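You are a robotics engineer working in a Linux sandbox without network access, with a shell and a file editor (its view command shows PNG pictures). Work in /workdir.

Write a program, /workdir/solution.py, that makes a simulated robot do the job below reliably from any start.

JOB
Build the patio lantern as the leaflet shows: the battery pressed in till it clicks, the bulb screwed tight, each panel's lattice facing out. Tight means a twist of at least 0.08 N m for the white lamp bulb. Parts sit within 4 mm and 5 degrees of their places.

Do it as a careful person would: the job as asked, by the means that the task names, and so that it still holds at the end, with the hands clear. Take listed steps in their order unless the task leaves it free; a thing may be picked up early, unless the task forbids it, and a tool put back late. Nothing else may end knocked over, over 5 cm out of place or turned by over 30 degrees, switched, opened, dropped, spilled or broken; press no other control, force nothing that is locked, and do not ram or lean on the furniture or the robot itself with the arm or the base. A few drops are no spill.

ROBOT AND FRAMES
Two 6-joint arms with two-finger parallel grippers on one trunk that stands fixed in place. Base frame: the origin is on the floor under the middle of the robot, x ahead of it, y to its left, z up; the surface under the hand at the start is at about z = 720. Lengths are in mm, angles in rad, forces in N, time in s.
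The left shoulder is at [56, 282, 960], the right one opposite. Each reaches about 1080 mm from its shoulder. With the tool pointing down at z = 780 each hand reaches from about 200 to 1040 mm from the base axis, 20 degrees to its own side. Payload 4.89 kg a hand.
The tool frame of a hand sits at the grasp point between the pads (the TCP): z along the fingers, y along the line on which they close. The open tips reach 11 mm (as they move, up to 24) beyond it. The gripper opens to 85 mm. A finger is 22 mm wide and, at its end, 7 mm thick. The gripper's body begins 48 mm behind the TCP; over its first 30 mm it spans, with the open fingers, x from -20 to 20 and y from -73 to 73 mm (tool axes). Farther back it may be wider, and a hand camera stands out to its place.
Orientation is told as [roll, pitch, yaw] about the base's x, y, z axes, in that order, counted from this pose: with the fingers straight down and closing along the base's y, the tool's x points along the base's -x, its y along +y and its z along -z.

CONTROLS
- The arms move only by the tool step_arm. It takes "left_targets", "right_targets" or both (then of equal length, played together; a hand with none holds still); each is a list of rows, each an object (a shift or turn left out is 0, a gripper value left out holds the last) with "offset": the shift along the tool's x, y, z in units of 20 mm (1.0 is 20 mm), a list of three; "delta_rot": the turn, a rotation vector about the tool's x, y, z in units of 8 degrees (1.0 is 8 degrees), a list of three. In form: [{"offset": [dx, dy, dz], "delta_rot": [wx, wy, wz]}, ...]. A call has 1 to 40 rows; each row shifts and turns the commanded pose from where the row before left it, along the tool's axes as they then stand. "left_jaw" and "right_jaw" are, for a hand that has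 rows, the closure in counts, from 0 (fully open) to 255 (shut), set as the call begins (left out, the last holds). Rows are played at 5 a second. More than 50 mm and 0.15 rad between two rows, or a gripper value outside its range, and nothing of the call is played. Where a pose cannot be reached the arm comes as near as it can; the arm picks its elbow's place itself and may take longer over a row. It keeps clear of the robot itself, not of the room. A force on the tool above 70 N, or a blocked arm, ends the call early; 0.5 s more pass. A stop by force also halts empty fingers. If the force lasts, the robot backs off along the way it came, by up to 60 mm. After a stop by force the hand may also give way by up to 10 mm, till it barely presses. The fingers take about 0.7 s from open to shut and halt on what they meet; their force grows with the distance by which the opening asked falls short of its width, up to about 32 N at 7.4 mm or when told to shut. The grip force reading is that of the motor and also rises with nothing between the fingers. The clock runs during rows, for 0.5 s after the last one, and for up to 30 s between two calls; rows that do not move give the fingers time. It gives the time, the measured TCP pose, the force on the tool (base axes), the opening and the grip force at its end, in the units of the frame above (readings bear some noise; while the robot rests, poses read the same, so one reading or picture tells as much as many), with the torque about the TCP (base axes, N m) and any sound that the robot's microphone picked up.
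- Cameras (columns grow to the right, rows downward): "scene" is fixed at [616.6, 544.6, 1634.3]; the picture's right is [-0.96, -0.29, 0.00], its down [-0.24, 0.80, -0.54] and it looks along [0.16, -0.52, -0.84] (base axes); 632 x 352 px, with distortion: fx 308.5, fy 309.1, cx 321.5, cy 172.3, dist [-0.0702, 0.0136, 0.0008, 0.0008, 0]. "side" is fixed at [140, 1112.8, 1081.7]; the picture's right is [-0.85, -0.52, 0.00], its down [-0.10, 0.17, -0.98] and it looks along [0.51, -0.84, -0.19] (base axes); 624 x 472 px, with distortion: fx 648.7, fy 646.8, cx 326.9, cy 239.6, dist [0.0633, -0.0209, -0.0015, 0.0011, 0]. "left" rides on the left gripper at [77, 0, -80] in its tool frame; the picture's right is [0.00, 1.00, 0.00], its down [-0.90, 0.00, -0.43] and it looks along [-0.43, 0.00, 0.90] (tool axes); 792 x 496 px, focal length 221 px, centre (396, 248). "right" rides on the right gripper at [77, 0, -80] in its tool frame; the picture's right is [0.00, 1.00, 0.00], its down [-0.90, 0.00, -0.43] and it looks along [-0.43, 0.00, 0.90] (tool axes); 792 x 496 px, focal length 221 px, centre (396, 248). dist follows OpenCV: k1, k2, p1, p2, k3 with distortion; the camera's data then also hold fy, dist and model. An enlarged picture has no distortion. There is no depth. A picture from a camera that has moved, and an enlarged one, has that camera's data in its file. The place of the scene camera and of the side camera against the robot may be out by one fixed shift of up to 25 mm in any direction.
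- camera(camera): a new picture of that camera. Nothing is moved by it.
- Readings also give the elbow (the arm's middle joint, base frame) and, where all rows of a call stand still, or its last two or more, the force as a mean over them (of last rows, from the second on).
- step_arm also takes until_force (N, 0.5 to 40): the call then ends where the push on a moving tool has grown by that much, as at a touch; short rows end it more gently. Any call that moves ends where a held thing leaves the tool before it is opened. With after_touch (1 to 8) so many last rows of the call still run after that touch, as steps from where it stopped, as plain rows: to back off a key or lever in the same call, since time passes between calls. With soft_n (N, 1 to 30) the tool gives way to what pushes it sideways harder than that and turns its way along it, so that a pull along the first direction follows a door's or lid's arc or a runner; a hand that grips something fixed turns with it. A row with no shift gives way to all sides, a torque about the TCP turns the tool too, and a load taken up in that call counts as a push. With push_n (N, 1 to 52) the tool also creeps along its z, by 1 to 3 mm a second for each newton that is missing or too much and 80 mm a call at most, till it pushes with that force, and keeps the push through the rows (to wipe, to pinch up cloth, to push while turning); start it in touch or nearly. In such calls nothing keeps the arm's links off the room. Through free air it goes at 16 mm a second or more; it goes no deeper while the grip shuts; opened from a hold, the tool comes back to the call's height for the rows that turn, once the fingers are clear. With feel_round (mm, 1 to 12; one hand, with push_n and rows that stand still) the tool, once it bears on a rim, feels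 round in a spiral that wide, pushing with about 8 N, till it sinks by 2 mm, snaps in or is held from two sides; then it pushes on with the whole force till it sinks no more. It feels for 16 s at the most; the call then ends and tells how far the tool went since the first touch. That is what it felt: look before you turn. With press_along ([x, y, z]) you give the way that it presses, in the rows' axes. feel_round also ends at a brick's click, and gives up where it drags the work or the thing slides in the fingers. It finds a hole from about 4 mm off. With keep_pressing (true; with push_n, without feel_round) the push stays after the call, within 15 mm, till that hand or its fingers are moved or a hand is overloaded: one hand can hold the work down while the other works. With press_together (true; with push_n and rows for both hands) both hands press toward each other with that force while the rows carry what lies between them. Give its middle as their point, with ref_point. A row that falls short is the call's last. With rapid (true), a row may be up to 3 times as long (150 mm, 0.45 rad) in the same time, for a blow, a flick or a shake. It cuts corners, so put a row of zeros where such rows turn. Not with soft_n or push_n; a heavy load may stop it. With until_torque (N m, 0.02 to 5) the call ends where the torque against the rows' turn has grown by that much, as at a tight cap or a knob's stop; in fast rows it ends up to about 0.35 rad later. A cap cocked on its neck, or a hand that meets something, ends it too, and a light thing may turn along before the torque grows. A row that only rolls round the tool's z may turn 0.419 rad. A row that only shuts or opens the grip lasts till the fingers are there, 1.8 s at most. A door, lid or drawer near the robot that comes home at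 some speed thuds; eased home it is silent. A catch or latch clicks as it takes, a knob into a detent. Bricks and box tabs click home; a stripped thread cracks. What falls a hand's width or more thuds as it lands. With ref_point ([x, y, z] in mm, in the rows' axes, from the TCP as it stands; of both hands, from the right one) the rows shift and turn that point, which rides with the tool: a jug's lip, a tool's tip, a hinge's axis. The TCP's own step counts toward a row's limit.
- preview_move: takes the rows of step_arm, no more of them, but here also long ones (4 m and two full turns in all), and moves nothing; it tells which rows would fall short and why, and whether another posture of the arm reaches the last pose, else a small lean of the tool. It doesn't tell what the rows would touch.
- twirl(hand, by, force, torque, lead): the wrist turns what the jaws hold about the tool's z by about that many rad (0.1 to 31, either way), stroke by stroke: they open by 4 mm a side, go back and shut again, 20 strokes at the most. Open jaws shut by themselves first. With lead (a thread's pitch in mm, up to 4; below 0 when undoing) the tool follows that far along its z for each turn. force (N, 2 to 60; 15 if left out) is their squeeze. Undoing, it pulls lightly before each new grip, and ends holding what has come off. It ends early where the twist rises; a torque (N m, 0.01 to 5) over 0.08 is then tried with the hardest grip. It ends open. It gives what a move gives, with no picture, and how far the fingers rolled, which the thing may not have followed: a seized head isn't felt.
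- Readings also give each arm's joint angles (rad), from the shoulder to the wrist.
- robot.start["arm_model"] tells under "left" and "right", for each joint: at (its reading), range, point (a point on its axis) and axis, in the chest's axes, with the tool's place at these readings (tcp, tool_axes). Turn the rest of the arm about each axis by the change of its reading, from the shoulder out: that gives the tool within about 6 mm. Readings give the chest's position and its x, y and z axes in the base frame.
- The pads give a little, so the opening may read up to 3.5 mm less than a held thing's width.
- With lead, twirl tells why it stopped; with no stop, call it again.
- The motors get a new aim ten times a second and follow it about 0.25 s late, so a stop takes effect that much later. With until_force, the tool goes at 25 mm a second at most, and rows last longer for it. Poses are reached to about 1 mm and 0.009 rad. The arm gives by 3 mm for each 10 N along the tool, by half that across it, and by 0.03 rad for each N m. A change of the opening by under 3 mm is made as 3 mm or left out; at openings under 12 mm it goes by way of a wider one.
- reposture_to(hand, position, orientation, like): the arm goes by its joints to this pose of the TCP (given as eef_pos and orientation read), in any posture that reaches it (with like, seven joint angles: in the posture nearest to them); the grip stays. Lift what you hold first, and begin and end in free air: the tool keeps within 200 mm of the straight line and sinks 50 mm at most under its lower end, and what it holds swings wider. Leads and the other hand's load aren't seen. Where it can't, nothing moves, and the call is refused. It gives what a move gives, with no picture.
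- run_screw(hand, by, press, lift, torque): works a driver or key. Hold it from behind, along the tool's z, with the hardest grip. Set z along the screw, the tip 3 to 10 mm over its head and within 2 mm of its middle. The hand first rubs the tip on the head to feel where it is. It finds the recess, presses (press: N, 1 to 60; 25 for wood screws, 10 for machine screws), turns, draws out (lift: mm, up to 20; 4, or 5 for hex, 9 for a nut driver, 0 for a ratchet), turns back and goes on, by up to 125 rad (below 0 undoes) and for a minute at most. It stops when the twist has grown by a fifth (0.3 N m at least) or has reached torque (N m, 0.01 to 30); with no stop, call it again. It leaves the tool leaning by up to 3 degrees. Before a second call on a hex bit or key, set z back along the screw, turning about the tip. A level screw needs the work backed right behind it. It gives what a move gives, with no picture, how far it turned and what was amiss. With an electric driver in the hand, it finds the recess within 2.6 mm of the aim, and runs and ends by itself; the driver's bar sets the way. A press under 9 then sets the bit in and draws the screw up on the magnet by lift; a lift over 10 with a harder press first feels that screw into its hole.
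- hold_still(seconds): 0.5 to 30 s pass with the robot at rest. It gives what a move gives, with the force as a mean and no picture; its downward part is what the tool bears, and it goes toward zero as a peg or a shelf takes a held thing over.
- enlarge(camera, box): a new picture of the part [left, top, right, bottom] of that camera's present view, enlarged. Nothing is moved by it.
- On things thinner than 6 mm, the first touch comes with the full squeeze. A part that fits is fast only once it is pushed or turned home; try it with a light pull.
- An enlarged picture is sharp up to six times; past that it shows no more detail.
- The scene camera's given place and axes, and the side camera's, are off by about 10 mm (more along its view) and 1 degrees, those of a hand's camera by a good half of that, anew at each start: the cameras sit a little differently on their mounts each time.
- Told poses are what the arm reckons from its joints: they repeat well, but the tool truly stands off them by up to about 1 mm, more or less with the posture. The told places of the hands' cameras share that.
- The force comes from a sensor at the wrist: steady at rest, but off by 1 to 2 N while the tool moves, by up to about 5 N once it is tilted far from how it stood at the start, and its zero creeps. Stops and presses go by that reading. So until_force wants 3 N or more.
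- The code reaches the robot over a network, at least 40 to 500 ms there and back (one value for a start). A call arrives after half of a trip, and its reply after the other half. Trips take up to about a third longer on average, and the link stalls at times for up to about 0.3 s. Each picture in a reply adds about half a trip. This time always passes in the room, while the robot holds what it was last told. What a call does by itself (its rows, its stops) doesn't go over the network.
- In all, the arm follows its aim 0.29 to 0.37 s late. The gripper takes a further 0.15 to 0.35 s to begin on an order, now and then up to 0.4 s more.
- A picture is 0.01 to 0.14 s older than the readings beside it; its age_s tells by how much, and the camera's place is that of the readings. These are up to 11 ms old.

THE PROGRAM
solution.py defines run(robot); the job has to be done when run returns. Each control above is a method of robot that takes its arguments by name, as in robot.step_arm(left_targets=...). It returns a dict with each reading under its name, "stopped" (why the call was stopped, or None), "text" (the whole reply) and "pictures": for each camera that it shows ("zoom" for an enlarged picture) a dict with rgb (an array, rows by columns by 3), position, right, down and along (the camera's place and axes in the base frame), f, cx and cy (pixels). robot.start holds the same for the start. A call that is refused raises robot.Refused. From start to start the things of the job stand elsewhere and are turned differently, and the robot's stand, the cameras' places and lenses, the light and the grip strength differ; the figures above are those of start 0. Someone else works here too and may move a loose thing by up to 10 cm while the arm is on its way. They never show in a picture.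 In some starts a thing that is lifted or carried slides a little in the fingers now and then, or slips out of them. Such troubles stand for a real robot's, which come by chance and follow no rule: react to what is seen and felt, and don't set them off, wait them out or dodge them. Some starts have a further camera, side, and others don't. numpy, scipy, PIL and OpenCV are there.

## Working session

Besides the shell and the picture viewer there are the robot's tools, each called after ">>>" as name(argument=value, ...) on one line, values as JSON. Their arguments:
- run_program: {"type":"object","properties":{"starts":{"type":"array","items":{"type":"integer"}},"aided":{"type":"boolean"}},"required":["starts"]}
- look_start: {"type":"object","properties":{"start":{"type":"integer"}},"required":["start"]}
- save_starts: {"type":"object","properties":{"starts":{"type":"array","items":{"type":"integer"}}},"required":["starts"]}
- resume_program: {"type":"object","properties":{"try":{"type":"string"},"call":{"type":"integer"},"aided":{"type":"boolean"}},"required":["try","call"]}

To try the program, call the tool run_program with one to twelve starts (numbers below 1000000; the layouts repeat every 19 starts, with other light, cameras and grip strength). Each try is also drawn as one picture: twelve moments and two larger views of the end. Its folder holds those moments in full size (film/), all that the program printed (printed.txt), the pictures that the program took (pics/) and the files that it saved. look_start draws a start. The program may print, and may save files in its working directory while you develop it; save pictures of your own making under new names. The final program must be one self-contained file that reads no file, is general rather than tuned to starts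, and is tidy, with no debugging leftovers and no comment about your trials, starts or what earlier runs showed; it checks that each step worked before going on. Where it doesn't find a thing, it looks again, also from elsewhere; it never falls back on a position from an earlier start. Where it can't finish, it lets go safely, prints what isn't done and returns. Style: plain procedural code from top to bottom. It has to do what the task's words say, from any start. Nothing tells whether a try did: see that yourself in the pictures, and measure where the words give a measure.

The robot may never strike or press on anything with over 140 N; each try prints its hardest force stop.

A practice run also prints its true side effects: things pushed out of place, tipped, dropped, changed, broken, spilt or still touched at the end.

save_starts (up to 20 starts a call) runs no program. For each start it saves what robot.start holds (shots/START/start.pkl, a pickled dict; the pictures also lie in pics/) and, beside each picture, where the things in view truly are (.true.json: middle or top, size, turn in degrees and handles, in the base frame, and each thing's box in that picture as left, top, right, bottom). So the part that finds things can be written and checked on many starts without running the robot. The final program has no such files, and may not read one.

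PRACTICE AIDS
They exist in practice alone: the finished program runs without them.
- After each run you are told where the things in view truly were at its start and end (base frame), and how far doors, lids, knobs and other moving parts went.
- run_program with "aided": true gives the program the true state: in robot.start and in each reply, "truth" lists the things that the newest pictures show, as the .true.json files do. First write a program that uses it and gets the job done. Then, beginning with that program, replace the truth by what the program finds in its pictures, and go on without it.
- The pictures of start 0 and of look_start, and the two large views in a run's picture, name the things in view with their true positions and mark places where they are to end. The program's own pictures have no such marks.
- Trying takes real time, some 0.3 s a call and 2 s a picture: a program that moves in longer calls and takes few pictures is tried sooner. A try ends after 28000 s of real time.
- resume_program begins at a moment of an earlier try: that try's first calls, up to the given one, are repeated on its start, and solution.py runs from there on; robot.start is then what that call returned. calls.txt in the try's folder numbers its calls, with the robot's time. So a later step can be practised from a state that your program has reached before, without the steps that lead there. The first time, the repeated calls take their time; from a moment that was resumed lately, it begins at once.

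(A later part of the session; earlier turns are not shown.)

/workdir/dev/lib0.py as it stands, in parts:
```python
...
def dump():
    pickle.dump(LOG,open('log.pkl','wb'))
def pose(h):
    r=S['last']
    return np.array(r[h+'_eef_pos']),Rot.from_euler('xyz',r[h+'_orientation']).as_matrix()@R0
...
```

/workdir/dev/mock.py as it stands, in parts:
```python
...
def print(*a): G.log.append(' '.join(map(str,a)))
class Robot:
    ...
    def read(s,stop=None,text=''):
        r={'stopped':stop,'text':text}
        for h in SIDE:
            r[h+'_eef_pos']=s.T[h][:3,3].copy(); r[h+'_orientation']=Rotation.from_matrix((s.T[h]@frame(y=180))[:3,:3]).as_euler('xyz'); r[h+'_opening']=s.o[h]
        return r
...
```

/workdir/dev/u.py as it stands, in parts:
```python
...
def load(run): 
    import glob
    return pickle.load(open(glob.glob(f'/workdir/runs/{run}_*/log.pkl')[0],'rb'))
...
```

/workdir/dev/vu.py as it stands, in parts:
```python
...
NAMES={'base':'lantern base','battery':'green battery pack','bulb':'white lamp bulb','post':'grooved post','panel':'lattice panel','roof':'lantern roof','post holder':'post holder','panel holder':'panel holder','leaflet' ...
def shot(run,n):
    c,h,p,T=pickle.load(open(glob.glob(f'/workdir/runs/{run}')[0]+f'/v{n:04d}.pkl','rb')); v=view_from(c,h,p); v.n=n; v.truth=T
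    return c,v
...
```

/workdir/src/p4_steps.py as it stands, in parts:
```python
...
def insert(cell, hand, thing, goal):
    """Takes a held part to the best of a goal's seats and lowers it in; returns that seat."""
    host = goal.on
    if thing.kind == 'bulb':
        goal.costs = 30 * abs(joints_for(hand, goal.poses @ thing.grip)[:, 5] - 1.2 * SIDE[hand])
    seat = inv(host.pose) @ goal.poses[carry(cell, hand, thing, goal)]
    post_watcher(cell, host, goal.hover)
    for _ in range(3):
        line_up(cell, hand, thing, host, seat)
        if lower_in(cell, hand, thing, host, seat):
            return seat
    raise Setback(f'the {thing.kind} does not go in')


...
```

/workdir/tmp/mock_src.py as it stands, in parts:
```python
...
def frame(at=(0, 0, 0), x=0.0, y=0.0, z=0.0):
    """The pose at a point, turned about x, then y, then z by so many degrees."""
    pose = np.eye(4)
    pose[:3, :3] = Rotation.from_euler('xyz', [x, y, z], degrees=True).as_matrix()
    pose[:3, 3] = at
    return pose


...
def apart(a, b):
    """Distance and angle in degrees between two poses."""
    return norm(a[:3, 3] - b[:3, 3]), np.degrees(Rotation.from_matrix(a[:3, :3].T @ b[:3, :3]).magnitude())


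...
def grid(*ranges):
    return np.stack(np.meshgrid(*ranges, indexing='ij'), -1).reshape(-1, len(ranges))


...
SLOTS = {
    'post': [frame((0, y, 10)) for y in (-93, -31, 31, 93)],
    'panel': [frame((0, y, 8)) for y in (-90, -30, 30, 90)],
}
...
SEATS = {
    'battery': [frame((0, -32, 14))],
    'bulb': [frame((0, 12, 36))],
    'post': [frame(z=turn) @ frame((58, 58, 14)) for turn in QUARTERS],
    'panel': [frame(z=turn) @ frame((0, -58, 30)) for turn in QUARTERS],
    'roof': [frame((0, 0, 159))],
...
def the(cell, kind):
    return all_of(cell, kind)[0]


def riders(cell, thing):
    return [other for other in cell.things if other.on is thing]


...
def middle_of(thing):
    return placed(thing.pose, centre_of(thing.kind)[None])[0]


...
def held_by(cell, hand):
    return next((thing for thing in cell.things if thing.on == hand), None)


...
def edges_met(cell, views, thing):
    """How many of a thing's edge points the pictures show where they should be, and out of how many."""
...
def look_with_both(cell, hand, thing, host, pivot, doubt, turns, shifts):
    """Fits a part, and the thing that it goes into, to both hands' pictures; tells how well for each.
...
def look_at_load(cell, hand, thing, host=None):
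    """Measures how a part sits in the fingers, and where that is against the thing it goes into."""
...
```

View /workdir/tmp/m.png

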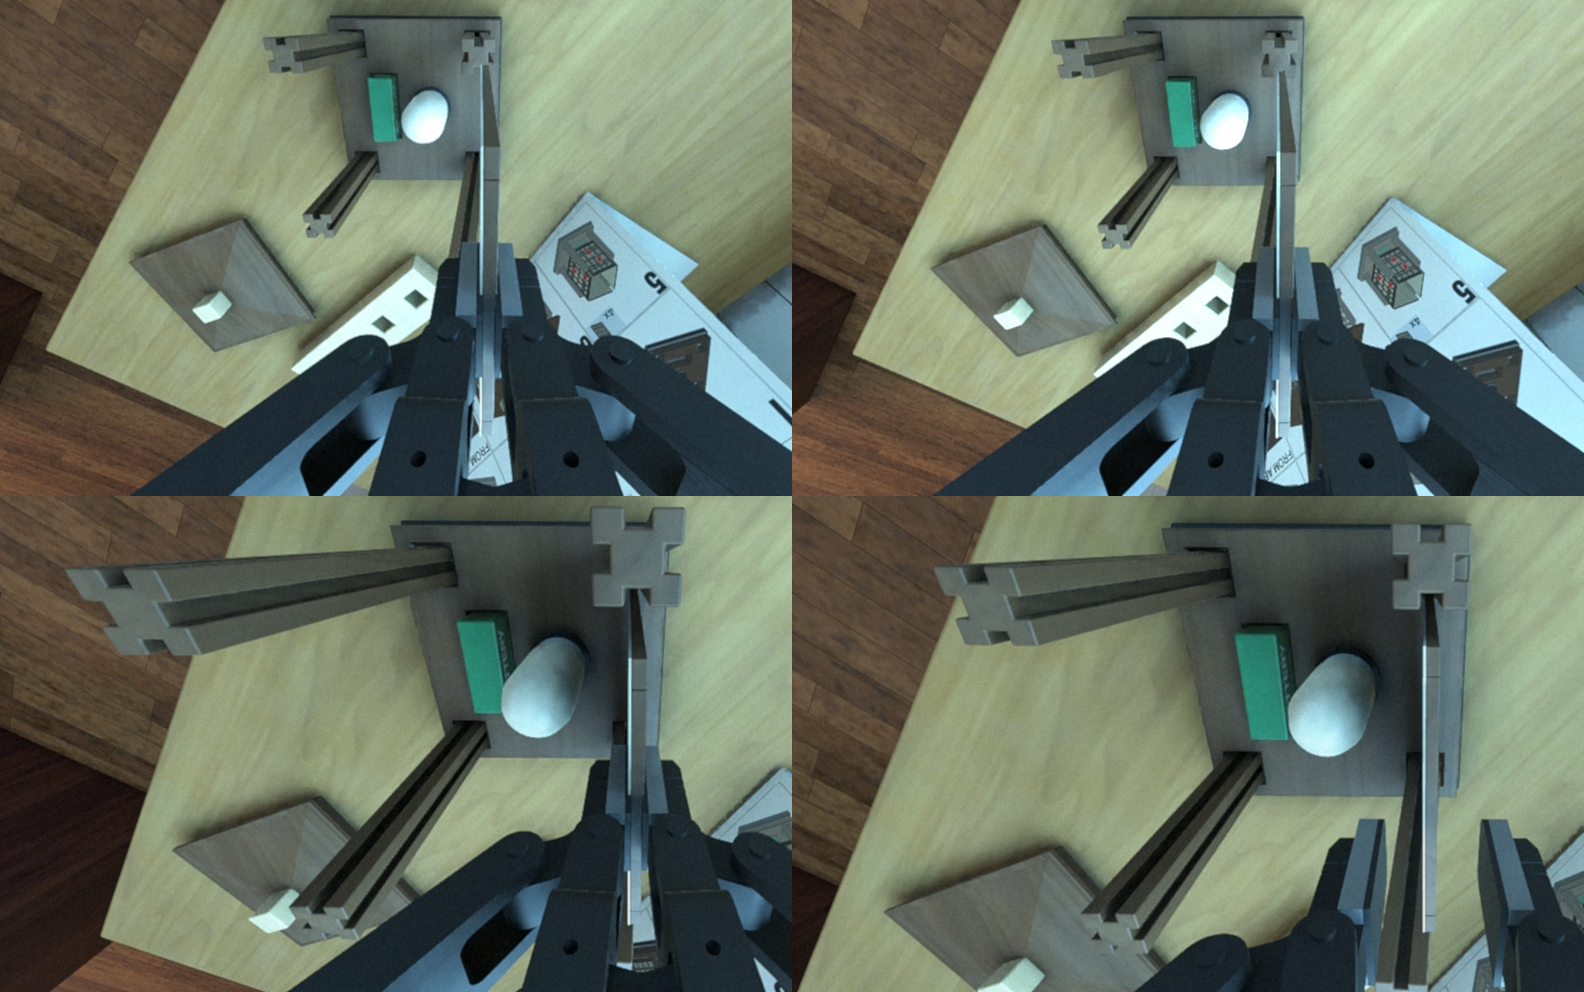

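```bash
cd /workdir && cat > tmp/a.py <<'E'
exec(open('/workdir/dev/vu.py').read())
for n in (449,454,458):
    c,h,p,T=pickle.load(open(f'/workdir/runs/020_start23/v{n:04d}.pkl','rb')); print(n,{k:v for k,v in p.items() if k!='rgb'},np.shape(p['rgb']))
E
python3 tmp/a.py; cat dev/mock.py; cat dev/drop.py; cat dev/drops.txt
```

```text
449 {'position': array([ 671.9, -479.2, 1119.3]), 'right': array([-1.  ,  0.09,  0.  ]), 'down': array([0.02, 0.22, 0.98]), 'along': array([ 0.09,  0.97, -0.22]), 'f': 538.7, 'cx': 407.0, 'cy': 451.5, 'age_s': 0.041} (496, 792, 3)
454 {'position': array([ 672. , -479.2, 1119.3]), 'right': array([-1.  ,  0.09,  0.  ]), 'down': array([0.02, 0.22, 0.98]), 'along': array([ 0.09,  0.97, -0.22]), 'f': 738.7, 'cx': 411.0, 'cy': 618.9, 'age_s': 0.047} (496, 792, 3)
458 {'position': array([ 671.9, -479.2, 1119.3]), 'right': array([-1.  ,  0.09,  0.  ]), 'down': array([0.02, 0.22, 0.98]), 'along': array([ 0.09,  0.97, -0.22]), 'f': 740.9, 'cx': 409.4, 'cy': 620.0, 'age_s': 0.044} (496, 792, 3)
# kinematic mock: belief = truth; checks planning and code paths.  usage: mock.py scenario seeds
import sys,pickle,time,traceback,inspect
exec(compile(''.join(open(f'/workdir/src/{f}.py').read() for f in ('p1_model','p2_motion','p3_vision','p3b_looking','p4_steps')),'/workdir/tmp/mock_src.py','exec'))
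open('/workdir/tmp/mock_src.py','w').write(''.join(open(f'/workdir/src/{f}.py').read() for f in ('p1_model','p2_motion','p3_vision','p3b_looking','p4_steps')))
np.set_printoptions(precision=0,suppress=True,linewidth=170)
LAY=pickle.load(open('/workdir/dev/layouts.pkl','rb')); G=SimpleNamespace(); _pr=print
def print(*a): G.log.append(' '.join(map(str,a)))
class Robot:
    class Refused(Exception): pass
    def __init__(s):
        s.T={'left':pointing((650,268,1033)),'right':pointing((681,-283,1020))}; s.o={'left':85.,'right':85.}; s.t=0; s.w=0; s.start=s.read()
    def read(s,stop=None,text=''):
        r={'stopped':stop,'text':text}
        for h in SIDE:
            r[h+'_eef_pos']=s.T[h][:3,3].copy(); r[h+'_orientation']=Rotation.from_matrix((s.T[h]@frame(y=180))[:3,:3]).as_euler('xyz'); r[h+'_opening']=s.o[h]
        return r
    def step_arm(s,**k):
        h='left' if 'left_targets' in k else 'right'; c=G.cell; th=held_by(c,h); s.t+=1+.2*len(k[h+'_targets'])
        assert 1<=len(k[h+'_targets'])<=40
        if h+'_jaw' in k: s.o[h]=max(85*(1-k[h+'_jaw']/255),s.w if k[h+'_jaw']==255 else 0)
        for r in k[h+'_targets']:
            d=np.r_[np.array(r.get('offset',[0,0,0]))*20,np.radians(8)*np.array(r.get('delta_rot',[0,0,0]))]
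            if norm(d[:3])>50 or norm(d[3:])>(.419 if not d[:5].any() else .15): raise s.Refused('row too long')
            T=s.T[h]@screw(d)
            if not reachable(h,T[None],-.035)[0]: return s.read(None,'out of reach')
            s.T[h]=T
            if th and G.drop and G.drop(c,h,th,T): s.o[h]=0; return s.read()
            if k.get('until_force',99)<6 and 'line_up' not in [f.function for f in inspect.stack(0)[:6]]:
                if th: p=placed(T@inv(th.grip),outline(th.kind)); o=[x for x in besides(c,th)]
                else: p=placed(T,np.array([(x,y*(s.o[h]/2+3),tip_reach(s.o[h])) for y in(1,-1) for x in (11,-11)]))+(0,0,1.5); o=c.things
                if (p[:,2]-heights(c,p,o)).min()<0: return s.read('force')
        return s.read(None,'heard' if 'push_n' in k else '')
    def twirl(s,**k): return s.read(None,'rose to the torque')
def true_pose(t):
    if t.number in G.true: relocate(G.cell,t,G.true.pop(t.number))
def find(cell,things,hands=None):
    for t in things:
        if t.on=='lost':
            if t.kind in SEATS and not held_by(cell,cell.hand):
                park(cell,OTHER[cell.hand]); spot=middle_of(t)*(1,1,0)+(TABLE+50)*UP; n=0
                for yaw,lean,height in ((-70,25,1020),(0,28,1020),(70,25,1020),(0,-5,1060)):
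                    tool=vantage(cell,cell.hand,spot,yaw*SIDE[cell.hand],lean,height)
                    if tool is not None: travel(cell,cell.hand,tool); n+=1
                if n<3: print('views',n)
            else: man_lookout(cell,LOOKOUTS[0])
            true_pose(t); t.on=None
def survey(cell): find(cell,[t for t in cell.things if t.on=='lost' and not t.tries])
def look_at(cell,hand,thing,*a):
    m=thing.on or thing
    if G.mover: G.mover(cell,m)
    if m.number in G.true: m.on='lost'; raise Setback(f'the {m.kind} is not where it was')
def look_at_load(cell,hand,thing,host=None):
    if host:
        if cell.watcher is None: print('no watcher',thing.kind)
        look_at(cell,hand,host)
def look_with_both(*a): return [1,1]
def lower_in(cell,hand,thing,host,seat): return glide(cell,hand,host.pose@seat@thing.grip,5)
_co=close_on
def close_on(cell,hand,thing,grip):
    cell.robot.w=grip.width-.5; G.z0=cell.aim[hand][2,3]; _co(cell,hand,thing,grip); G.picks.append(thing.kind); G.fresh=True
_su=set_up
def set_up(robot):
    c=G.cell=_su(robot); c.table,th=LAY[G.layout]; c.calibrated=set(SIDE)
    for t,(k,P) in zip(c.things,th):
        t.pose=P.copy()
        if t.on=='lost': t.on=None
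    return c
_sl=slide
def slide(*a): print('slide'); _sl(*a)
def rest(c,t,P):
    p=placed(P,outline(t.kind)); return raised(P,-(p[:,2]-heights(c,p,besides(c,t))).min())
def fallen(c,t,P,rng):
    """a flat pose near where it fell, not straddling anything"""
    for _ in range(300):
        A=RESTING[t.kind][0][0] if t.kind!='roof' else frame()
        if t.kind=='panel' and rng.random()<.5: A=frame(y=180)@A
        at=P[:3,3]*(1,1,0)+np.r_[rng.normal(0,{'roof':8,'battery':20,'bulb':50}.get(t.kind,70),2),0]
        if t.kind=='panel':
            at=P[:3,3]*(1,1,0)+P[:3,1]*rng.choice([-1,1])*rng.uniform(70,95)+np.r_[rng.normal(0,12,2),0]; yaw=heading(P)+rng.normal(0,10)+180*rng.integers(2)
        else: yaw=rng.uniform(0,360)
        Q=rest(c,t,frame(at,z=yaw)@A); o=SimpleNamespace(kind=t.kind,pose=Q); m=middle_of(o); low=placed(Q,outline(t.kind))[:,2].min()
        if low>TABLE+40 or inside_table(c,m)<10: continue
        if abs(heights(c,m[None],besides(c,t))[0]-low)<1: return Q
        if t.kind in SLOTS:   # ramp
            p=placed(Q,outline(t.kind)); on=p[abs(heights(c,p,besides(c,t))-p[:,2])<1]; d=(on.mean(0)-m)*(1,1,0); d/=norm(d)+1e-9
            if t.kind=='post': d=Q[:3,2]*np.sign(Q[:3,2]@d)
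            piv=on[np.argmin(on@d)]; L=((piv-p)@d).max()
            if L>60:
                ax=np.cross(d,UP); Q=frame(piv)@screw(np.r_[0,0,0,ax*np.arcsin((low-TABLE)/L)])@frame(-piv)@Q
                if gaps(placed(Q,outline(t.kind))+3*UP,besides(c,t)).min()>0: return Q
    return None
def one(scen,seed):
    rng=np.random.default_rng(seed); G.layout=sorted(LAY)[seed%len(LAY)]; G.log=[]; G.true={}; G.picks=[]; G.drop=G.mover=None; R=Robot()
    if scen.startswith('drop'):
        kinds=scen.split(':')[1].split(','); kind=kinds[rng.integers(len(kinds))]; nth=rng.integers(1,{'post':5,'panel':5,'roof':2}.get(kind,3))
        def drop(c,h,t,T):
            if t.kind==kind and G.picks.count(kind)==nth and T[2,3]>G.z0+35:
                G.drop=None; Q=fallen(c,t,T@inv(t.grip),rng)
                if Q is None: print('no fall'); return False
                G.true[t.number]=Q; print(f'DROP {kind}#{nth} at {middle_of(SimpleNamespace(kind=kind,pose=Q))}'); return True
        G.drop=drop
    if scen.startswith('move'):
        kind=scen.split(':')[1]; skip=[int(scen.split(':')[2]) if scen.count(':')>1 else 0]
        def mover(c,t):
            if t.kind==kind:
                skip[0]-=1
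                if skip[0]>=0: return
                for _ in range(200):
                    a=rng.uniform(0,360); Q=shifted(turned_round(t,rng.uniform(-20,20)),frame(z=a)[:3,0]*rng.uniform(60,100))
                    p=placed(Q,outline(t.kind))
                    if gaps(placed(line(t.pose,Q,20)[1:],outline(t.kind)),[o for o in besides(c,t) if o.on is not t]).min()>5 and inside_table(c,p).min()>10: break
                else: print('no move'); Q=t.pose
                G.mover=None; G.true[t.number]=Q; print(f'MOVE {kind} {t.pose[:2,3]}->{Q[:2,3]}')
        G.mover=mover
    t0=time.process_time()
    try: run(R)
    except Exception: G.log.append('CRASH '+traceback.format_exc()[-700:])
    out=[]; 
    for l in G.log:
        l=l.replace('Setback: ','')
        if out and out[-1][0]==l: out[-1][1]+=1
        else: out.append([l,1])
    ok='built' in G.log[-1]
    if not ok or VERB: _pr(scen,seed,'L',G.layout,f'{R.t:.0f}s cpu {time.process_time()-t0:.0f} picks {len(G.picks)}',' '.join(l+(f' x{n}' if n>1 else '') for l,n in out)[:900],flush=True)
    return ok
if __name__=='__main__':
    VERB='-v' in sys.argv; r=[one(sys.argv[1],s) for s in eval(sys.argv[2])]; _pr(sys.argv[1],sum(r),'of',len(r))

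# ======== dev: rehearsed drops
import os, re as _re
_START=int(_re.search(r'start(\d+)',os.getcwd())[1]); _PLAN=dict(_DROPS.get(_START,{})); _PICKS={}; _ARMED=[None]; _rng=np.random.default_rng(_START)
_close_on=close_on
def close_on(cell,hand,thing,grip):
    _close_on(cell,hand,thing,grip)
    key=thing.kind if thing.kind not in SLOTS else thing.number
    _PICKS[key]=_PICKS.get(key,0)+1; _ARMED[0]=None; todo=_PLAN.get(thing.kind,[])
    if todo and (thing.kind not in SLOTS or _PICKS[key]==1):
        when=todo.pop(0)
        if when: _ARMED[0]=(thing,when,cell.aim[hand][:3,3].copy())
_follow=follow
def follow(cell,hand,path,opening=None,rest=0,**o):
    a=_ARMED[0]
    if a and held_by(cell,hand) is a[0]:
        thing,when,at=a; rise=path[:,2,3]-at[2]; far=norm(path[:,:2,3]-at[:2],axis=1); k=None
        if when>1 and rise[-1]>=when and rise[0]<when:
            k=int(np.argmax(rise>=when)); t=(when-rise[k-1])/(rise[k]-rise[k-1]); path=np.vstack([path[:k],shifted(path[k],(t-1)*(path[k,:3,3]-path[k-1,:3,3]))[None]])
        elif when<=1 and abs(far[-1]-far[0])>60:
            k=max(1,int(round(when*(len(path)-1)))); path=path[:k+1]
        if k:
            _ARMED[0]=None; _follow(cell,hand,path); _say('>>> DROP',thing.kind,when)
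            cell.robot.step_arm(**{hand+'_targets':[STILL]*3,hand+'_jaw':int(255*(1-min(thing.width+9,85)/85))})
            return play(cell,hand,[STILL]*4,0)
    return _follow(cell,hand,path,opening,rest,**o)

_DROPS={13:{'panel':[35,45,35,45]},14:{'panel':[45,30,60,40]},15:{'panel':[60,40,45,50]},16:{'panel':[50,60,30,40]},17:{'panel':[100,0,90,0]},18:{'panel':[.5,0,.3,0]},7:{'panel':[0,.6,0,1]},
0:{'battery':[0,50],'bulb':[50,0,50],'post':[40,60,100,.5],'roof':[60]},19+1:{'battery':[100,0,.5],'bulb':[0,50],'post':[60,45,0,1],'roof':[.4]},19+2:{'battery':[0,1],'bulb':[0,100],'post':[50,.4,80,0],'roof':[1]},
19+3:{'bulb':[0,1],'post':[70,50,.7,35]},19+4:{'battery':[.5],'bulb':[.5],'post':[100,0,60,60]}}
```

```bash
cd /workdir && cat > dev/t_riders.py <<'E'
# per-rider agreement in the two-hand looks, with the truth of each rider
exec(open('/workdir/dev/vu.py').read())
import re
out=[]
for f in sorted(glob.glob('/workdir/runs/020_start*/trace.txt')+glob.glob('/workdir/runs/017_start*/trace.txt')):
    run=f.split('/')[3]; L=open(f).read().split('\n'); seen=0
    for i,l in enumerate(L):
        m=re.match(r'\s+fit \[(\d+), (\d+)\] (panel|roof|post) ',l)
        if m and 'base' in L[i+1] and 'line_up' in ' '.join(L[i+2:i+5]) and 'post_watcher' in ' '.join(L[max(0,i-5):i])+' '.join(['post_watcher' if 'travel' in x else '' for x in L[i-3:i-2]]):
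            try: c,v=shot(run,int(m[1])); _,w=shot(run,int(m[2]))
            except Exception as e: continue
            base=the(c,'base'); t=held_by(c,v.hand)
            if t is None or not any(r.kind=='post' for r in riders(c,base)): continue
            q=[v,w]; close_up=lambda *a:q.pop(0)
            _ref=refine
            try: look_at_load(c,v.hand,t,base)
            except Setback: continue
            for r in riders(c,base):
                if r.kind in SLOTS:
                    T=w.truth[NAMES[r.kind]]; mid=middle_of(r); 
                    tt=sorted([x for x in T if norm(x['centre']-mid)<25],key=lambda x:norm(x['centre']-mid))
                    ok=bool(tt) and norm(tt[-1]['centre']-mid)<4
                    out.append((run,int(m[1]),t.kind,r.kind,ok,edges_met(c,[v],r),edges_met(c,[w],r)))
pickle.dump(out,open('/workdir/tmp/riders.pkl','wb'))
for kind in SLOTS:
    R=[o for o in out if o[3]==kind]; a=np.array([(o[5][0]+o[6][0])/max(o[5][1]+o[6][1],1) for o in R])
    print(kind,len(R),np.percentile(a,[1,5,25,50]))
    for j in np.argsort(a)[:25]: print('  ',R[j],round(a[j],2))
E
time OMP_NUM_THREADS=1 python3 dev/t_riders.py
```

```text
post 593 [0.   0.46 0.82 0.92]
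   ('017_start11', 405, 'roof', 'post', np.True_, (0, 0), (np.int64(0), 1)) 0.0
   ('017_start10', 394, 'roof', 'post', np.True_, (0, 0), (0, 0)) 0.0
   ('017_start2', 430, 'roof', 'post', np.True_, (0, 0), (0, 0)) 0.0
   ('017_start4', 383, 'roof', 'post', np.True_, (0, 0), (0, 0)) 0.0
   ('020_start13', 506, 'roof', 'post', np.True_, (0, 0), (0, 0)) 0.0
   ('020_start22', 529, 'roof', 'post', np.True_, (0, 0), (0, 0)) 0.0
   ('020_start15', 465, 'roof', 'post', np.True_, (0, 0), (np.int64(0), 1)) 0.0
   ('020_start14', 500, 'roof', 'post', np.True_, (0, 0), (np.int64(0), 1)) 0.0
   ('017_start8', 419, 'roof', 'post', np.True_, (0, 0), (np.int64(0), 1)) 0.0
   ('017_start9', 433, 'roof', 'post', np.True_, (0, 0), (0, 0)) 0.0
   ('017_start6', 397, 'roof', 'post', np.True_, (0, 0), (0, 0)) 0.0
   ('020_start23', 508, 'panel', 'post', np.False_, (np.int64(10), 29), (np.int64(11), 75)) 0.2
   ('017_start0', 392, 'roof', 'post', np.False_, (0, 0), (np.int64(9), 40)) 0.22
   ('020_start7', 499, 'roof', 'post', np.False_, (0, 0), (np.int64(15), 53)) 0.28
   ('020_start23', 675, 'panel', 'post', np.False_, (np.int64(8), 26), (np.int64(23), 75)) 0.31
   ('020_start23', 608, 'panel', 'post', np.False_, (np.int64(6), 26), (np.int64(25), 75)) 0.31
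   ('020_start23', 553, 'panel', 'post', np.False_, (np.int64(8), 25), (np.int64(23), 75)) 0.31
   ('017_start6', 272, 'post', 'post', np.True_, (np.int64(15), 44), (0, 0)) 0.34
   ('020_start23', 642, 'panel', 'post', np.False_, (np.int64(12), 26), (np.int64(24), 75)) 0.36
   ('020_start23', 799, 'panel', 'post', np.False_, (np.int64(30), 72), (np.int64(21), 59)) 0.39
   ('020_start23', 842, 'panel', 'post', np.False_, (np.int64(30), 71), (np.int64(23), 59)) 0.41
   ('020_start23', 887, 'panel', 'post', np.False_, (np.int64(33), 72), (np.int64(22), 59)) 0.42
   ('020_start23', 741, 'panel', 'post', np.False_, (np.int64(27), 60), (np.int64(30), 74)) 0.43
   ('020_start7', 469, 'panel', 'post', np.False_, (np.int64(8), 23), (np.int64(34), 75)) 0.43
   ('020_start23', 767, 'panel', 'post', np.True_, (np.int64(13), 25), (np.int64(19), 49)) 0.43
panel 203 [0.   0.   0.69 0.92]
   ('017_start0', 375, 'roof', 'panel', np.True_, (0, 0), (0, 0)) 0.0
   ('017_start0', 392, 'roof', 'panel', np.False_, (0, 0), (0, 0)) 0.0
   ('017_start1', 390, 'roof', 'panel', np.True_, (0, 0), (0, 0)) 0.0
   ('017_start1', 390, 'roof', 'panel', np.True_, (0, 0), (0, 0)) 0.0
   ('017_start10', 394, 'roof', 'panel', np.True_, (0, 0), (0, 0)) 0.0
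   ('017_start11', 405, 'roof', 'panel', np.True_, (0, 0), (0, 0)) 0.0
   ('017_start11', 405, 'roof', 'panel', np.True_, (0, 0), (0, 0)) 0.0
   ('017_start10', 394, 'roof', 'panel', np.True_, (0, 0), (0, 0)) 0.0
   ('017_start2', 430, 'roof', 'panel', np.True_, (0, 0), (0, 0)) 0.0
   ('017_start2', 430, 'roof', 'panel', np.True_, (0, 0), (0, 0)) 0.0
   ('017_start9', 433, 'roof', 'panel', np.True_, (0, 0), (0, 0)) 0.0
   ('017_start6', 397, 'roof', 'panel', np.True_, (0, 0), (0, 0)) 0.0
   ('017_start5', 404, 'roof', 'panel', np.True_, (0, 0), (0, 0)) 0.0
   ('017_start6', 397, 'roof', 'panel', np.True_, (0, 0), (0, 0)) 0.0
   ('017_start4', 383, 'roof', 'panel', np.True_, (0, 0), (0, 0)) 0.0
   ('017_start4', 383, 'roof', 'panel', np.True_, (0, 0), (0, 0)) 0.0
   ('017_start8', 419, 'roof', 'panel', np.True_, (0, 0), (0, 0)) 0.0
   ('017_start8', 419, 'roof', 'panel', np.True_, (0, 0), (0, 0)) 0.0
   ('020_start13', 506, 'roof', 'panel', np.True_, (0, 0), (0, 0)) 0.0
   ('017_start9', 433, 'roof', 'panel', np.True_, (0, 0), (0, 0)) 0.0
   ('020_start13', 506, 'roof', 'panel', np.True_, (0, 0), (0, 0)) 0.0
   ('020_start15', 465, 'roof', 'panel', np.True_, (0, 0), (0, 0)) 0.0
   ('020_start14', 500, 'roof', 'panel', np.True_, (0, 0), (0, 0)) 0.0
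   ('020_start7', 499, 'roof', 'panel', np.True_, (0, 0), (0, 0)) 0.0
   ('020_start7', 499, 'roof', 'panel', np.True_, (0, 0), (0, 0)) 0.0
real	1m14.677s
user	1m12.634s
sys	0m1.388s
```

```bash
cd /workdir && cat > dev/t_confirm.py <<'E'
# agreement of the seated pose against the best of a search, in all confirm looks
exec(open('/workdir/dev/vu.py').read())
import re
out=[]
for f in sorted(glob.glob('/workdir/runs/020_start*/trace.txt')+glob.glob('/workdir/runs/017_start*/trace.txt')):
    run=f.split('/')[3]; L=open(f).read().split('\n')
    for i,l in enumerate(L):
        m=re.match(r'\s+fit \[(\d+), (\d+)\] (\w+) ',l)
        if m and 'base' in L[i+1] and 'let_go' in ' '.join(L[i-4:i]):
            res=[]
            for rises in (np.arange(-1,2),np.arange(4,16)):
                c,v=shot(run,int(m[1])); _,w=shot(run,int(m[2])); base=the(c,'base')
                t=min([x for x in c.things if x.kind==m[3] and x.on is None],key=lambda x:apart(x.pose,base.pose)[0])
                q=[v,w]; close_up=lambda *a:q.pop(0); z=t.pose[2,3]
                a=look_with_both(c,v.hand,t,base,t.pose,(0.4,0.4,2,0.4,0.4,1),[frame()],grid([0],[0],rises))[0]
                res+=[round(float(a),2),round(float(t.pose[2,3]-z),1)]
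            tt=min(w.truth[NAMES[t.kind]][::-1],key=lambda x:norm(x['centre'][:2]-t.pose[:2,3])+.05*abs(x['centre'][2]-800))
            out.append((run,int(m[1]),m[3],*res,tt['centre'][2]))
for kind in SEATS:
    R=[o for o in out if o[2]==kind]; a=np.array([o[3] for o in R]); b=np.array([o[5] for o in R])
    print(kind,len(R),np.percentile(a,[0,5,25,50]),np.percentile(b,[50,75,95,100]))
    for j in np.argsort(a-b)[:6]: print('  ',R[j])
E
time OMP_NUM_THREADS=1 python3 dev/t_confirm.py
```

```text
battery 22 [0.87 0.91 0.93 0.98] [0.97 0.99 1.   1.  ]
   ('020_start14', 122, 'battery', 0.91, -0.6, 0.95, -0.3, 752.0)
   ('020_start7', 137, 'battery', 0.92, -0.4, 0.95, 0.1, 752.0)
   ('020_start16', 153, 'battery', 0.97, -0.3, 0.99, -0.2, 752.0)
   ('020_start13', 162, 'battery', 0.99, -0.5, 1.0, -0.2, 752.0)
   ('020_start21', 166, 'battery', 0.96, -0.5, 0.97, -0.3, 752.0)
   ('017_start1', 126, 'battery', 0.96, -0.4, 0.96, -0.0, 752.0)
bulb 22 [0.63 0.83 0.88 0.9 ] [0.89 0.92 0.95 0.95]
   ('017_start0', 157, 'bulb', 0.88, 1.0, 0.92, 1.8, 793.0)
   ('020_start18', 195, 'bulb', 0.87, 1.0, 0.9, 1.5, 793.0)
   ('020_start17', 166, 'bulb', 0.91, 1.1, 0.94, 1.8, 793.0)
   ('017_start9', 211, 'bulb', 0.9, 1.2, 0.91, 1.7, 793.0)
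   ('017_start12', 156, 'bulb', 0.87, 1.8, 0.88, 2.0, 793.0)
   ('020_start20', 264, 'bulb', 0.89, 1.6, 0.89, 1.7, 793.0)
post 87 [0.75 0.92 0.95 0.97] [0.81 0.84 0.94 0.99]
   ('017_start5', 270, 'post', 0.99, -0.7, 0.99, -0.3, 812.0)
   ('017_start2', 319, 'post', 0.98, 0.0, 0.98, 0.3, 812.0)
   ('017_start1', 226, 'post', 0.93, -0.2, 0.92, 1.2, 812.0)
   ('017_start1', 201, 'post', 0.95, -0.1, 0.94, 0.3, 812.0)
   ('017_start4', 192, 'post', 0.95, -0.1, 0.93, 0.5, 812.0)
   ('020_start15', 235, 'post', 1.0, -0.1, 0.97, 0.4, 812.0)
panel 85 [0.48 0.75 0.95 0.98] [0.77 0.82 0.96 0.99]
   ('020_start23', 457, 'panel', 0.48, -1.0, 0.97, 5.2, 825.0)
   ('020_start16', 462, 'panel', 0.48, -0.7, 0.96, 6.2, 826.0)
   ('020_start16', 520, 'panel', 0.5, -0.8, 0.98, 6.0, 826.0)
   ('020_start23', 523, 'panel', 0.74, 2.3, 0.94, 5.6, 825.0)
   ('020_start23', 920, 'panel', 0.99, 1.1, 0.99, 1.2, 819.0)
   ('017_start4', 320, 'panel', 0.93, 1.3, 0.91, 1.5, 819.0)
roof 16 [0.88 0.9  0.93 0.94] [0.9  0.93 0.96 0.97]
   ('017_start10', 403, 'roof', 0.94, 0.5, 0.94, 0.8, 907.0)
   ('017_start4', 392, 'roof', 0.96, 0.7, 0.96, 1.0, 907.0)
   ('020_start22', 539, 'roof', 0.96, 0.2, 0.96, 0.7, 907.0)
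   ('017_start8', 428, 'roof', 0.9, 0.2, 0.9, 1.1, 907.0)
   ('017_start1', 399, 'roof', 0.91, 1.0, 0.9, 1.1, 907.0)
   ('020_start13', 515, 'roof', 0.98, -0.2, 0.97, 0.2, 907.0)
real	2m29.627s
user	2m26.064s
sys	0m2.660s
```

```bash
cd /workdir && awk '/^[0-9]+ /{n=$1} n>=408&&n<=465' runs/020_start16/trace.txt | grep -v -e 'vote' -e 'enlarge' -e '^  [a-z]' -e mount -e cand | cut -c1-210; cat > tmp/a.py <<'E'
exec(open('/workdir/dev/vu.py').read())
ims=[]
for n in range(410,530):
    try: c,h,p,T=pickle.load(open(f'/workdir/runs/020_start16/v{n:04d}.pkl','rb'))
    except: continue
    b=np.array(T['lantern base'][0]['centre'])
    print(n,b,T['lantern base'][0]['yaw'],[ (np.round(t['centre'],1).tolist(),t['tilt']) for k in ('grooved post',) for t in T[k][-4:] if t['centre'][2]<830 and norm(t['centre']-b)<150])
E
python3 tmp/a.py
```

```text
408 t=984 l travel/settle/glide 2  [ 719.2 -104.  1044.3] F [ 0.  -1.3 -0.8] o 4.5 HELD panel d=[ 0.8 -0.9  0.5] tilt=179/1 
409 t=986 r insert/post_watcher/travel 8  [ 492.5 -307.2 1129.6] F [1.6 1.3 0.4] o 42.0  
      fit [410, 411] panel 0.97 d=[ 0.4 -1.   0.2] yaw=53.2 tilt=0.5/179
      fit [410, 411] base 0.94 d=[ 0.5 -0.2  0.1] yaw=-0.6 tilt=0.1/0
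412 t=989 l insert/line_up/glide 5 {'until_force': 5} [ 717.7 -103.5 1028.9] F [-0.1 -0.5  0.3] o 4.5 HELD panel d=[-0.6 -1.   1. ] tilt=180/0 
      fit [413, 414] panel 0.98 d=[ 0.7 -0.9  0.9] yaw=-86.4 tilt=0.2/180
      fit [413, 414] base 0.93 d=[ 0.6 -0.3  0. ] yaw=-0.6 tilt=0.1/0
415 t=990 l insert/line_up/glide 2 {'until_force': 5} [ 717.5 -102.6 1028.6] F [-0.6 -0.9  0.2] o 4.5 HELD panel d=[-0.1 -0.2  0.6] tilt=179/0 
416 t=993 l insert/lower_in/glide 9 {'until_force': 4} [ 717.  -103.4 1010.6] F [ 0.  -0.8 -0.6] o 4.5 HELD panel d=[-0.5 -1.   0.5] tilt=179/0 
417 t=999 l insert/lower_in/glide 27 {'until_force': 8} [ 715.9 -104.7  882.9] F [ 1.2 -0.1  4.5] o 4.5 HELD panel d=[-1.  -1.3  0.8] tilt=180/0 
418 t=1001 l install/let_go/set_jaws 2 {'left_jaw': 176} [ 715.8 -104.8  883. ] F [-0.1 -0.9  0.2] o 26.0  
419 t=1003 l let_go/go/glide 6  [ 713.4 -105.5  928.5] F [-0.6 -0.8 -0.2] o 26.0  
420 t=1004 l go/settle/glide 2  [ 716.6 -104.4  927.8] F [ 0.  -1.  -0.5] o 26.0  
      fit [421, 422] panel 0.63 d=[ 1.3 -0.3 14.6] yaw=36.1 tilt=0.2/180
      fit [421, 422] base 0.97 d=[ 0.5 -0.5  0.2] yaw=-0.4 tilt=0.1/0
>>> Setback: the panel does not sit right.
423 t=1006 l get_clear 2  [ 716.4 -104.6  963.8] F [ 0.  -0.8  0. ] o 26.0  
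424 t=1008 r look_round/park/travel 8  [ 469.1 -540.  1079.6] F [1.2 0.9 0.6] o 42.0  
425 t=1014 l look_round/look_round/travel 22  [ 681.3   -1.  1020.1] F [ 0.3  0.8 -1. ] o 26.0  
427 t=1018 l look_round/look_round/travel 18  [ 590.4 -105.8 1019.9] F [-0.1  0.  -0.1] o 26.0  
428 t=1019 l travel/settle/glide 2  [ 590.9 -103.6 1020. ] F [ 0.2 -0.3 -0.3] o 26.0  
430 t=1025 l look_round/look_round/travel 24  [ 621.2 -147.7 1020.5] F [-0.4 -2.2  0. ] o 26.0  
432 t=1031 l look_round/look_round/travel 27  [ 705.9  -63.7 1060.7] F [-0.1 -1.3 -0.9] o 26.0  
      look_round panel None [ 729. -102.  748.] [-0.  -0.4 10. ] d=[11.  -0.6 -1.6] yaw=-7.4 tilt=2.2/180 cpu 5
435 t=1042 l take_hand/park/travel 25  [ 468.4  540.3 1080.7] F [0.1 0.4 0.1] o 26.0  
436 t=1044 l travel/settle/glide 2  [ 469.8  539.6 1079.6] F [0.2 0.2 0.5] o 26.0  
437 t=1048 r pick_up/reach_for/travel 19 {'right_jaw': 170} [ 728.7 -109.1  944.1] F [0.3 0.1 0.4] o 28.0  
438 t=1050 r pick_up/reach_for/travel 3 {'until_force': 15} [ 728.2 -109.5  931.8] F [0.4 0.5 0.7] o 28.0  
      fit [439] panel 1.00 d=[ 8.7  3.1 -1.6] yaw=-8.0 tilt=2.2/180
440 t=1051 r reach_for/go/glide 2  [ 726.2 -104.5  917.4] F [0.3 0.6 1.2] o 28.0  
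      fit [441] panel 0.94 d=[ 9.   3.1 -1.5] yaw=-7.9 tilt=2.2/180
442 t=1052 r reach_for/go/glide 2  [ 726.2 -104.6  917.4] F [0.6 0.3 0.8] o 28.0  
443 t=1055 r install/pick_up/glide 7 {'until_force': 8} [ 727.  -103.1  882.1] F [0.5 0.4 0.5] o 28.0  
444 t=1056 r close_on/close_on/set_jaws 2 {'right_jaw': 255} [ 727.1 -103.6  882.2] F [ 1.  -2.   0.4] o 4.5  
445 t=1058 r pick_up/go/glide 7  [726.5 -98.6 931.8] F [ 0.3  0.2 -0.2] o 4.5 HELD panel d=[ 8.3 -0.4 -2. ] tilt=180/1 
446 t=1060 r insert/carry/travel 4  [ 726.1  -98.5 1051.9] F [ 0.3  0.4 -0.3] o 4.5 HELD panel d=[ 8.9 -0.4 -1.9] tilt=180/1 
447 t=1061 r insert/carry/travel 2  [ 718.9 -104.1 1046.1] F [1.  0.4 0.4] o 4.5 HELD panel d=[ 9.  -0.3 -1.7] tilt=180/0 
448 t=1064 l insert/post_watcher/travel 13  [ 471.8  193.4 1130.5] F [ 1.1  1.6 -0.1] o 26.0  
      fit [449, 450] panel 0.95 d=[ 0.4 -0.7 -0.9] yaw=93.4 tilt=0.5/180
      fit [449, 450] base 0.89 d=[-0.4 -0.1 -0. ] yaw=-0.6 tilt=0.1/0
451 t=1067 r insert/line_up/glide 5 {'until_force': 5} [ 726.5 -102.2 1028.2] F [0.3 0.4 0.3] o 4.5 HELD panel d=[-0.   0.9 -0.8] tilt=180/1 
      fit [452, 453] panel 0.97 d=[ 0.2 -1.2 -0.7] yaw=100.8 tilt=0.5/180
      fit [452, 453] base 0.88 d=[-0.3 -0.5 -0.2] yaw=-0.6 tilt=0.1/0
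454 t=1069 r insert/line_up/glide 2 {'until_force': 5} [ 725.7 -102.9 1029.4] F [0.5 0.7 0.3] o 4.5 HELD panel d=[-0.1  0.8 -0.6] tilt=179/0 
455 t=1071 r insert/lower_in/glide 9 {'until_force': 4} [ 726.6 -102.5 1011.4] F [0.4 0.3 0.6] o 4.5 HELD panel d=[-0.1  0.4 -0.6] tilt=179/0 
456 t=1078 r insert/lower_in/glide 27 {'until_force': 8} [ 726.2 -103.5  888.3] F [2.6 0.9 1.2] o 4.5 HELD panel d=[0.2 1.2 0.2] tilt=179/1 ["stopped in row 27 (right hand): the force on the tool changed by as 
      fit [457, 458] panel 0.94 d=[ 0.3 -0.9 -0.1] yaw=-100.9 tilt=1.1/179
      fit [457, 458] base 0.74 d=[-0.2 -0.7 -0. ] yaw=-0.8 tilt=0.1/0
459 t=1080 r install/let_go/set_jaws 2 {'right_jaw': 176} [ 725.7 -103.7  888.1] F [0.5 0.4 0.9] o 26.0  
460 t=1082 r let_go/go/glide 5  [ 725.4 -103.7  932.6] F [0.5 0.5 0.1] o 26.0  
461 t=1083 r go/settle/glide 2  [ 726.4 -103.6  933.4] F [1.  0.3 0. ] o 26.0  
      fit [462, 463] panel 0.96 d=[-0.7 -0.4 -0.8] yaw=62.5 tilt=0.1/179
      fit [462, 463] base 0.72 d=[-0.  -0.4  0.1] yaw=-0.8 tilt=0.1/0
>>> Setback: the panel does not sit right.
464 t=1084 r get_clear 2  [ 725.8 -103.5  969.8] F [0.3 0.1 0. ] o 26.0  
465 t=1088 l look_round/park/travel 13  [ 469.5  539.5 1079.6] F [-0.2 -0.3  0.5] o 26.0  
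410 [711. -46. 743.] -82.0 [([646.0, 4.0, 812.0], 0), ([661.0, -111.0, 812.0], 0), ([761.0, 19.0, 812.0], 0), ([776.0, -96.0, 812.0], 0)]
411 [711. -46. 743.] -82.0 [([646.0, 4.0, 812.0], 0), ([661.0, -111.0, 812.0], 0), ([761.0, 19.0, 812.0], 0), ([776.0, -96.0, 812.0], 0)]
413 [711. -46. 743.] -82.0 [([646.0, 4.0, 812.0], 0), ([661.0, -111.0, 812.0], 0), ([761.0, 19.0, 812.0], 0), ([776.0, -96.0, 812.0], 0)]
414 [711. -46. 743.] -82.0 [([646.0, 4.0, 812.0], 0), ([661.0, -111.0, 812.0], 0), ([761.0, 19.0, 812.0], 0), ([776.0, -96.0, 812.0], 0)]
421 [711. -46. 743.] -82.0 [([646.0, 4.0, 812.0], 0), ([661.0, -111.0, 812.0], 0), ([761.0, 19.0, 812.0], 0), ([776.0, -96.0, 812.0], 0)]
422 [711. -46. 743.] -82.0 [([646.0, 4.0, 812.0], 0), ([661.0, -111.0, 812.0], 0), ([761.0, 19.0, 812.0], 0), ([776.0, -96.0, 812.0], 0)]
426 [711. -46. 743.] -82.0 [([646.0, 4.0, 812.0], 0), ([661.0, -111.0, 812.0], 0), ([761.0, 19.0, 812.0], 0), ([776.0, -96.0, 812.0], 0)]
429 [711. -46. 743.] -82.0 [([646.0, 4.0, 812.0], 0), ([661.0, -111.0, 812.0], 0), ([761.0, 19.0, 812.0], 0), ([776.0, -96.0, 812.0], 0)]
431 [711. -46. 743.] -82.0 [([646.0, 4.0, 812.0], 0), ([661.0, -111.0, 812.0], 0), ([761.0, 19.0, 812.0], 0), ([776.0, -96.0, 812.0], 0)]
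433 [711. -46. 743.] -82.0 [([646.0, 4.0, 812.0], 0), ([661.0, -111.0, 812.0], 0), ([761.0, 19.0, 812.0], 0), ([776.0, -96.0, 812.0], 0)]
434 [711. -46. 743.] -82.0 [([646.0, 4.0, 812.0], 0), ([661.0, -111.0, 812.0], 0), ([761.0, 19.0, 812.0], 0), ([776.0, -96.0, 812.0], 0)]
439 [711. -46. 743.] -82.0 [([646.0, 4.0, 812.0], 0), ([661.0, -111.0, 812.0], 0), ([761.0, 19.0, 812.0], 0), ([776.0, -96.0, 812.0], 0)]
441 [711. -46. 743.] -82.0 [([646.0, 4.0, 812.0], 0), ([661.0, -111.0, 812.0], 0), ([761.0, 19.0, 812.0], 0), ([776.0, -96.0, 812.0], 0)]
449 [711. -46. 743.] -82.0 [([646.0, 4.0, 812.0], 0), ([650.0, -109.0, 819.0], 9), ([760.0, 19.0, 812.0], 0), ([776.0, -96.0, 812.0], 0)]
450 [711. -46. 743.] -82.0 [([646.0, 4.0, 812.0], 0), ([650.0, -109.0, 819.0], 9), ([760.0, 19.0, 812.0], 0), ([776.0, -96.0, 812.0], 0)]
452 [711. -46. 743.] -82.0 [([646.0, 4.0, 812.0], 0), ([650.0, -109.0, 819.0], 9), ([760.0, 19.0, 812.0], 0), ([776.0, -96.0, 812.0], 0)]
453 [711. -46. 743.] -82.0 [([646.0, 4.0, 812.0], 0), ([650.0, -109.0, 819.0], 9), ([760.0, 19.0, 812.0], 0), ([776.0, -96.0, 812.0], 0)]
457 [711. -46. 743.] -82.0 [([646.0, 4.0, 812.0], 0), ([651.0, -110.0, 818.0], 8), ([765.0, 20.0, 812.0], 3), ([781.0, -96.0, 813.0], 4)]
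458 [711. -46. 743.] -82.0 [([646.0, 4.0, 812.0], 0), ([650.0, -110.0, 818.0], 9), ([765.0, 20.0, 812.0], 3), ([781.0, -96.0, 812.0], 4)]
462 [711. -46. 743.] -82.0 [([646.0, 4.0, 812.0], 0), ([650.0, -110.0, 818.0], 9), ([764.0, 20.0, 812.0], 3), ([781.0, -96.0, 812.0], 4)]
463 [711. -46. 743.] -82.0 [([646.0, 4.0, 812.0], 0), ([650.0, -110.0, 818.0], 9), ([764.0, 20.0, 812.0], 3), ([781.0, -96.0, 812.0], 4)]
467 [711. -46. 743.] -82.0 [([646.0, 4.0, 812.0], 0), ([650.0, -110.0, 818.0], 9), ([764.0, 20.0, 812.0], 3), ([781.0, -96.0, 812.0], 4)]
470 [711. -46. 743.] -82.0 [([646.0, 4.0, 812.0], 0), ([650.0, -110.0, 818.0], 9), ([764.0, 20.0, 812.0], 3), ([781.0, -96.0, 812.0], 4)]
473 [711. -46. 743.] -82.0 [([646.0, 4.0, 812.0], 0), ([650.0, -110.0, 818.0], 9), ([764.0, 20.0, 812.0], 3), ([781.0, -96.0, 812.0], 4)]
475 [711. -46. 743.] -82.0 [([646.0, 4.0, 812.0], 0), ([650.0, -110.0, 818.0], 9), ([764.0, 20.0, 812.0], 3), ([781.0, -96.0, 812.0], 4)]
476 [711. -46. 743.] -82.0 [([646.0, 4.0, 812.0], 0), ([650.0, -110.0, 818.0], 9), ([764.0, 20.0, 812.0], 3), ([781.0, -96.0, 812.0], 4)]
479 [711. -46. 743.] -82.0 [([646.0, 4.0, 812.0], 0), ([650.0, -110.0, 818.0], 9), ([764.0, 20.0, 812.0], 3), ([781.0, -96.0, 812.0], 4)]
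480 [711. -46. 743.] -82.0 [([646.0, 4.0, 812.0], 0), ([650.0, -110.0, 818.0], 9), ([764.0, 20.0, 812.0], 3), ([781.0, -96.0, 812.0], 4)]
481 [711. -46. 743.] -82.0 [([646.0, 4.0, 812.0], 0), ([650.0, -110.0, 818.0], 9), ([764.0, 20.0, 812.0], 3), ([781.0, -96.0, 812.0], 4)]
482 [711. -46. 743.] -82.0 [([646.0, 4.0, 812.0], 0), ([650.0, -110.0, 818.0], 9), ([764.0, 20.0, 812.0], 3), ([781.0, -96.0, 812.0], 4)]
483 [711. -46. 743.] -82.0 [([646.0, 4.0, 812.0], 0), ([650.0, -110.0, 818.0], 9), ([764.0, 20.0, 812.0], 3), ([781.0, -96.0, 812.0], 4)]
484 [711. -46. 743.] -82.0 [([646.0, 4.0, 812.0], 0), ([650.0, -110.0, 818.0], 9), ([764.0, 20.0, 812.0], 3), ([781.0, -96.0, 812.0], 4)]
487 [711. -46. 743.] -82.0 [([646.0, 4.0, 812.0], 0), ([650.0, -110.0, 818.0], 9), ([764.0, 20.0, 812.0], 3), ([781.0, -96.0, 812.0], 4)]
489 [711. -46. 743.] -82.0 [([646.0, 4.0, 812.0], 0), ([650.0, -110.0, 818.0], 9), ([764.0, 20.0, 812.0], 3), ([781.0, -96.0, 812.0], 4)]
492 [711. -46. 743.] -82.0 [([646.0, 4.0, 812.0], 0), ([650.0, -110.0, 818.0], 9), ([764.0, 20.0, 812.0], 3), ([781.0, -96.0, 812.0], 4)]
494 [711. -46. 743.] -82.0 [([646.0, 4.0, 812.0], 0), ([650.0, -110.0, 818.0], 9), ([764.0, 20.0, 812.0], 3), ([781.0, -96.0, 812.0], 4)]
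495 [711. -46. 743.] -82.0 [([646.0, 4.0, 812.0], 0), ([650.0, -110.0, 818.0], 9), ([764.0, 20.0, 812.0], 3), ([781.0, -96.0, 812.0], 4)]
497 [711. -46. 743.] -82.0 [([646.0, 4.0, 812.0], 0), ([650.0, -110.0, 818.0], 9), ([764.0, 20.0, 812.0], 3), ([781.0, -96.0, 812.0], 4)]
499 [711. -46. 743.] -82.0 [([646.0, 4.0, 812.0], 0), ([650.0, -110.0, 818.0], 9), ([764.0, 20.0, 812.0], 3), ([781.0, -96.0, 812.0], 4)]
508 [711. -46. 743.] -82.0 [([646.0, 4.0, 812.0], 0), ([651.0, -110.0, 818.0], 8), ([760.0, 19.0, 812.0], 0), ([776.0, -96.0, 812.0], 0)]
509 [711. -46. 743.] -82.0 [([646.0, 4.0, 812.0], 0), ([651.0, -110.0, 818.0], 8), ([760.0, 19.0, 812.0], 0), ([776.0, -96.0, 812.0], 0)]
511 [711. -46. 743.] -82.0 [([646.0, 4.0, 812.0], 0), ([651.0, -110.0, 818.0], 8), ([760.0, 19.0, 812.0], 0), ([776.0, -96.0, 812.0], 0)]
512 [711. -46. 743.] -82.0 [([646.0, 4.0, 812.0], 0), ([651.0, -110.0, 818.0], 8), ([760.0, 19.0, 812.0], 0), ([776.0, -96.0, 812.0], 0)]
516 [711. -46. 743.] -82.0 [([646.0, 4.0, 812.0], 0), ([652.0, -111.0, 817.0], 7), ([765.0, 20.0, 812.0], 4), ([782.0, -96.0, 813.0], 5)]
517 [711. -46. 743.] -82.0 [([646.0, 4.0, 812.0], 0), ([652.0, -111.0, 817.0], 7), ([765.0, 20.0, 812.0], 3), ([782.0, -96.0, 813.0], 4)]
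520 [711. -46. 743.] -82.0 [([646.0, 4.0, 812.0], 0), ([651.0, -111.0, 817.0], 8), ([765.0, 20.0, 812.0], 3), ([781.0, -96.0, 813.0], 4)]
521 [711. -46. 743.] -82.0 [([646.0, 4.0, 812.0], 0), ([651.0, -111.0, 817.0], 8), ([765.0, 20.0, 812.0], 3), ([781.0, -96.0, 813.0], 4)]
527 [711. -46. 743.] -82.0 [([646.0, 4.0, 812.0], 0), ([651.0, -111.0, 817.0], 8), ([765.0, 20.0, 812.0], 3), ([781.0, -96.0, 813.0], 4)]
```

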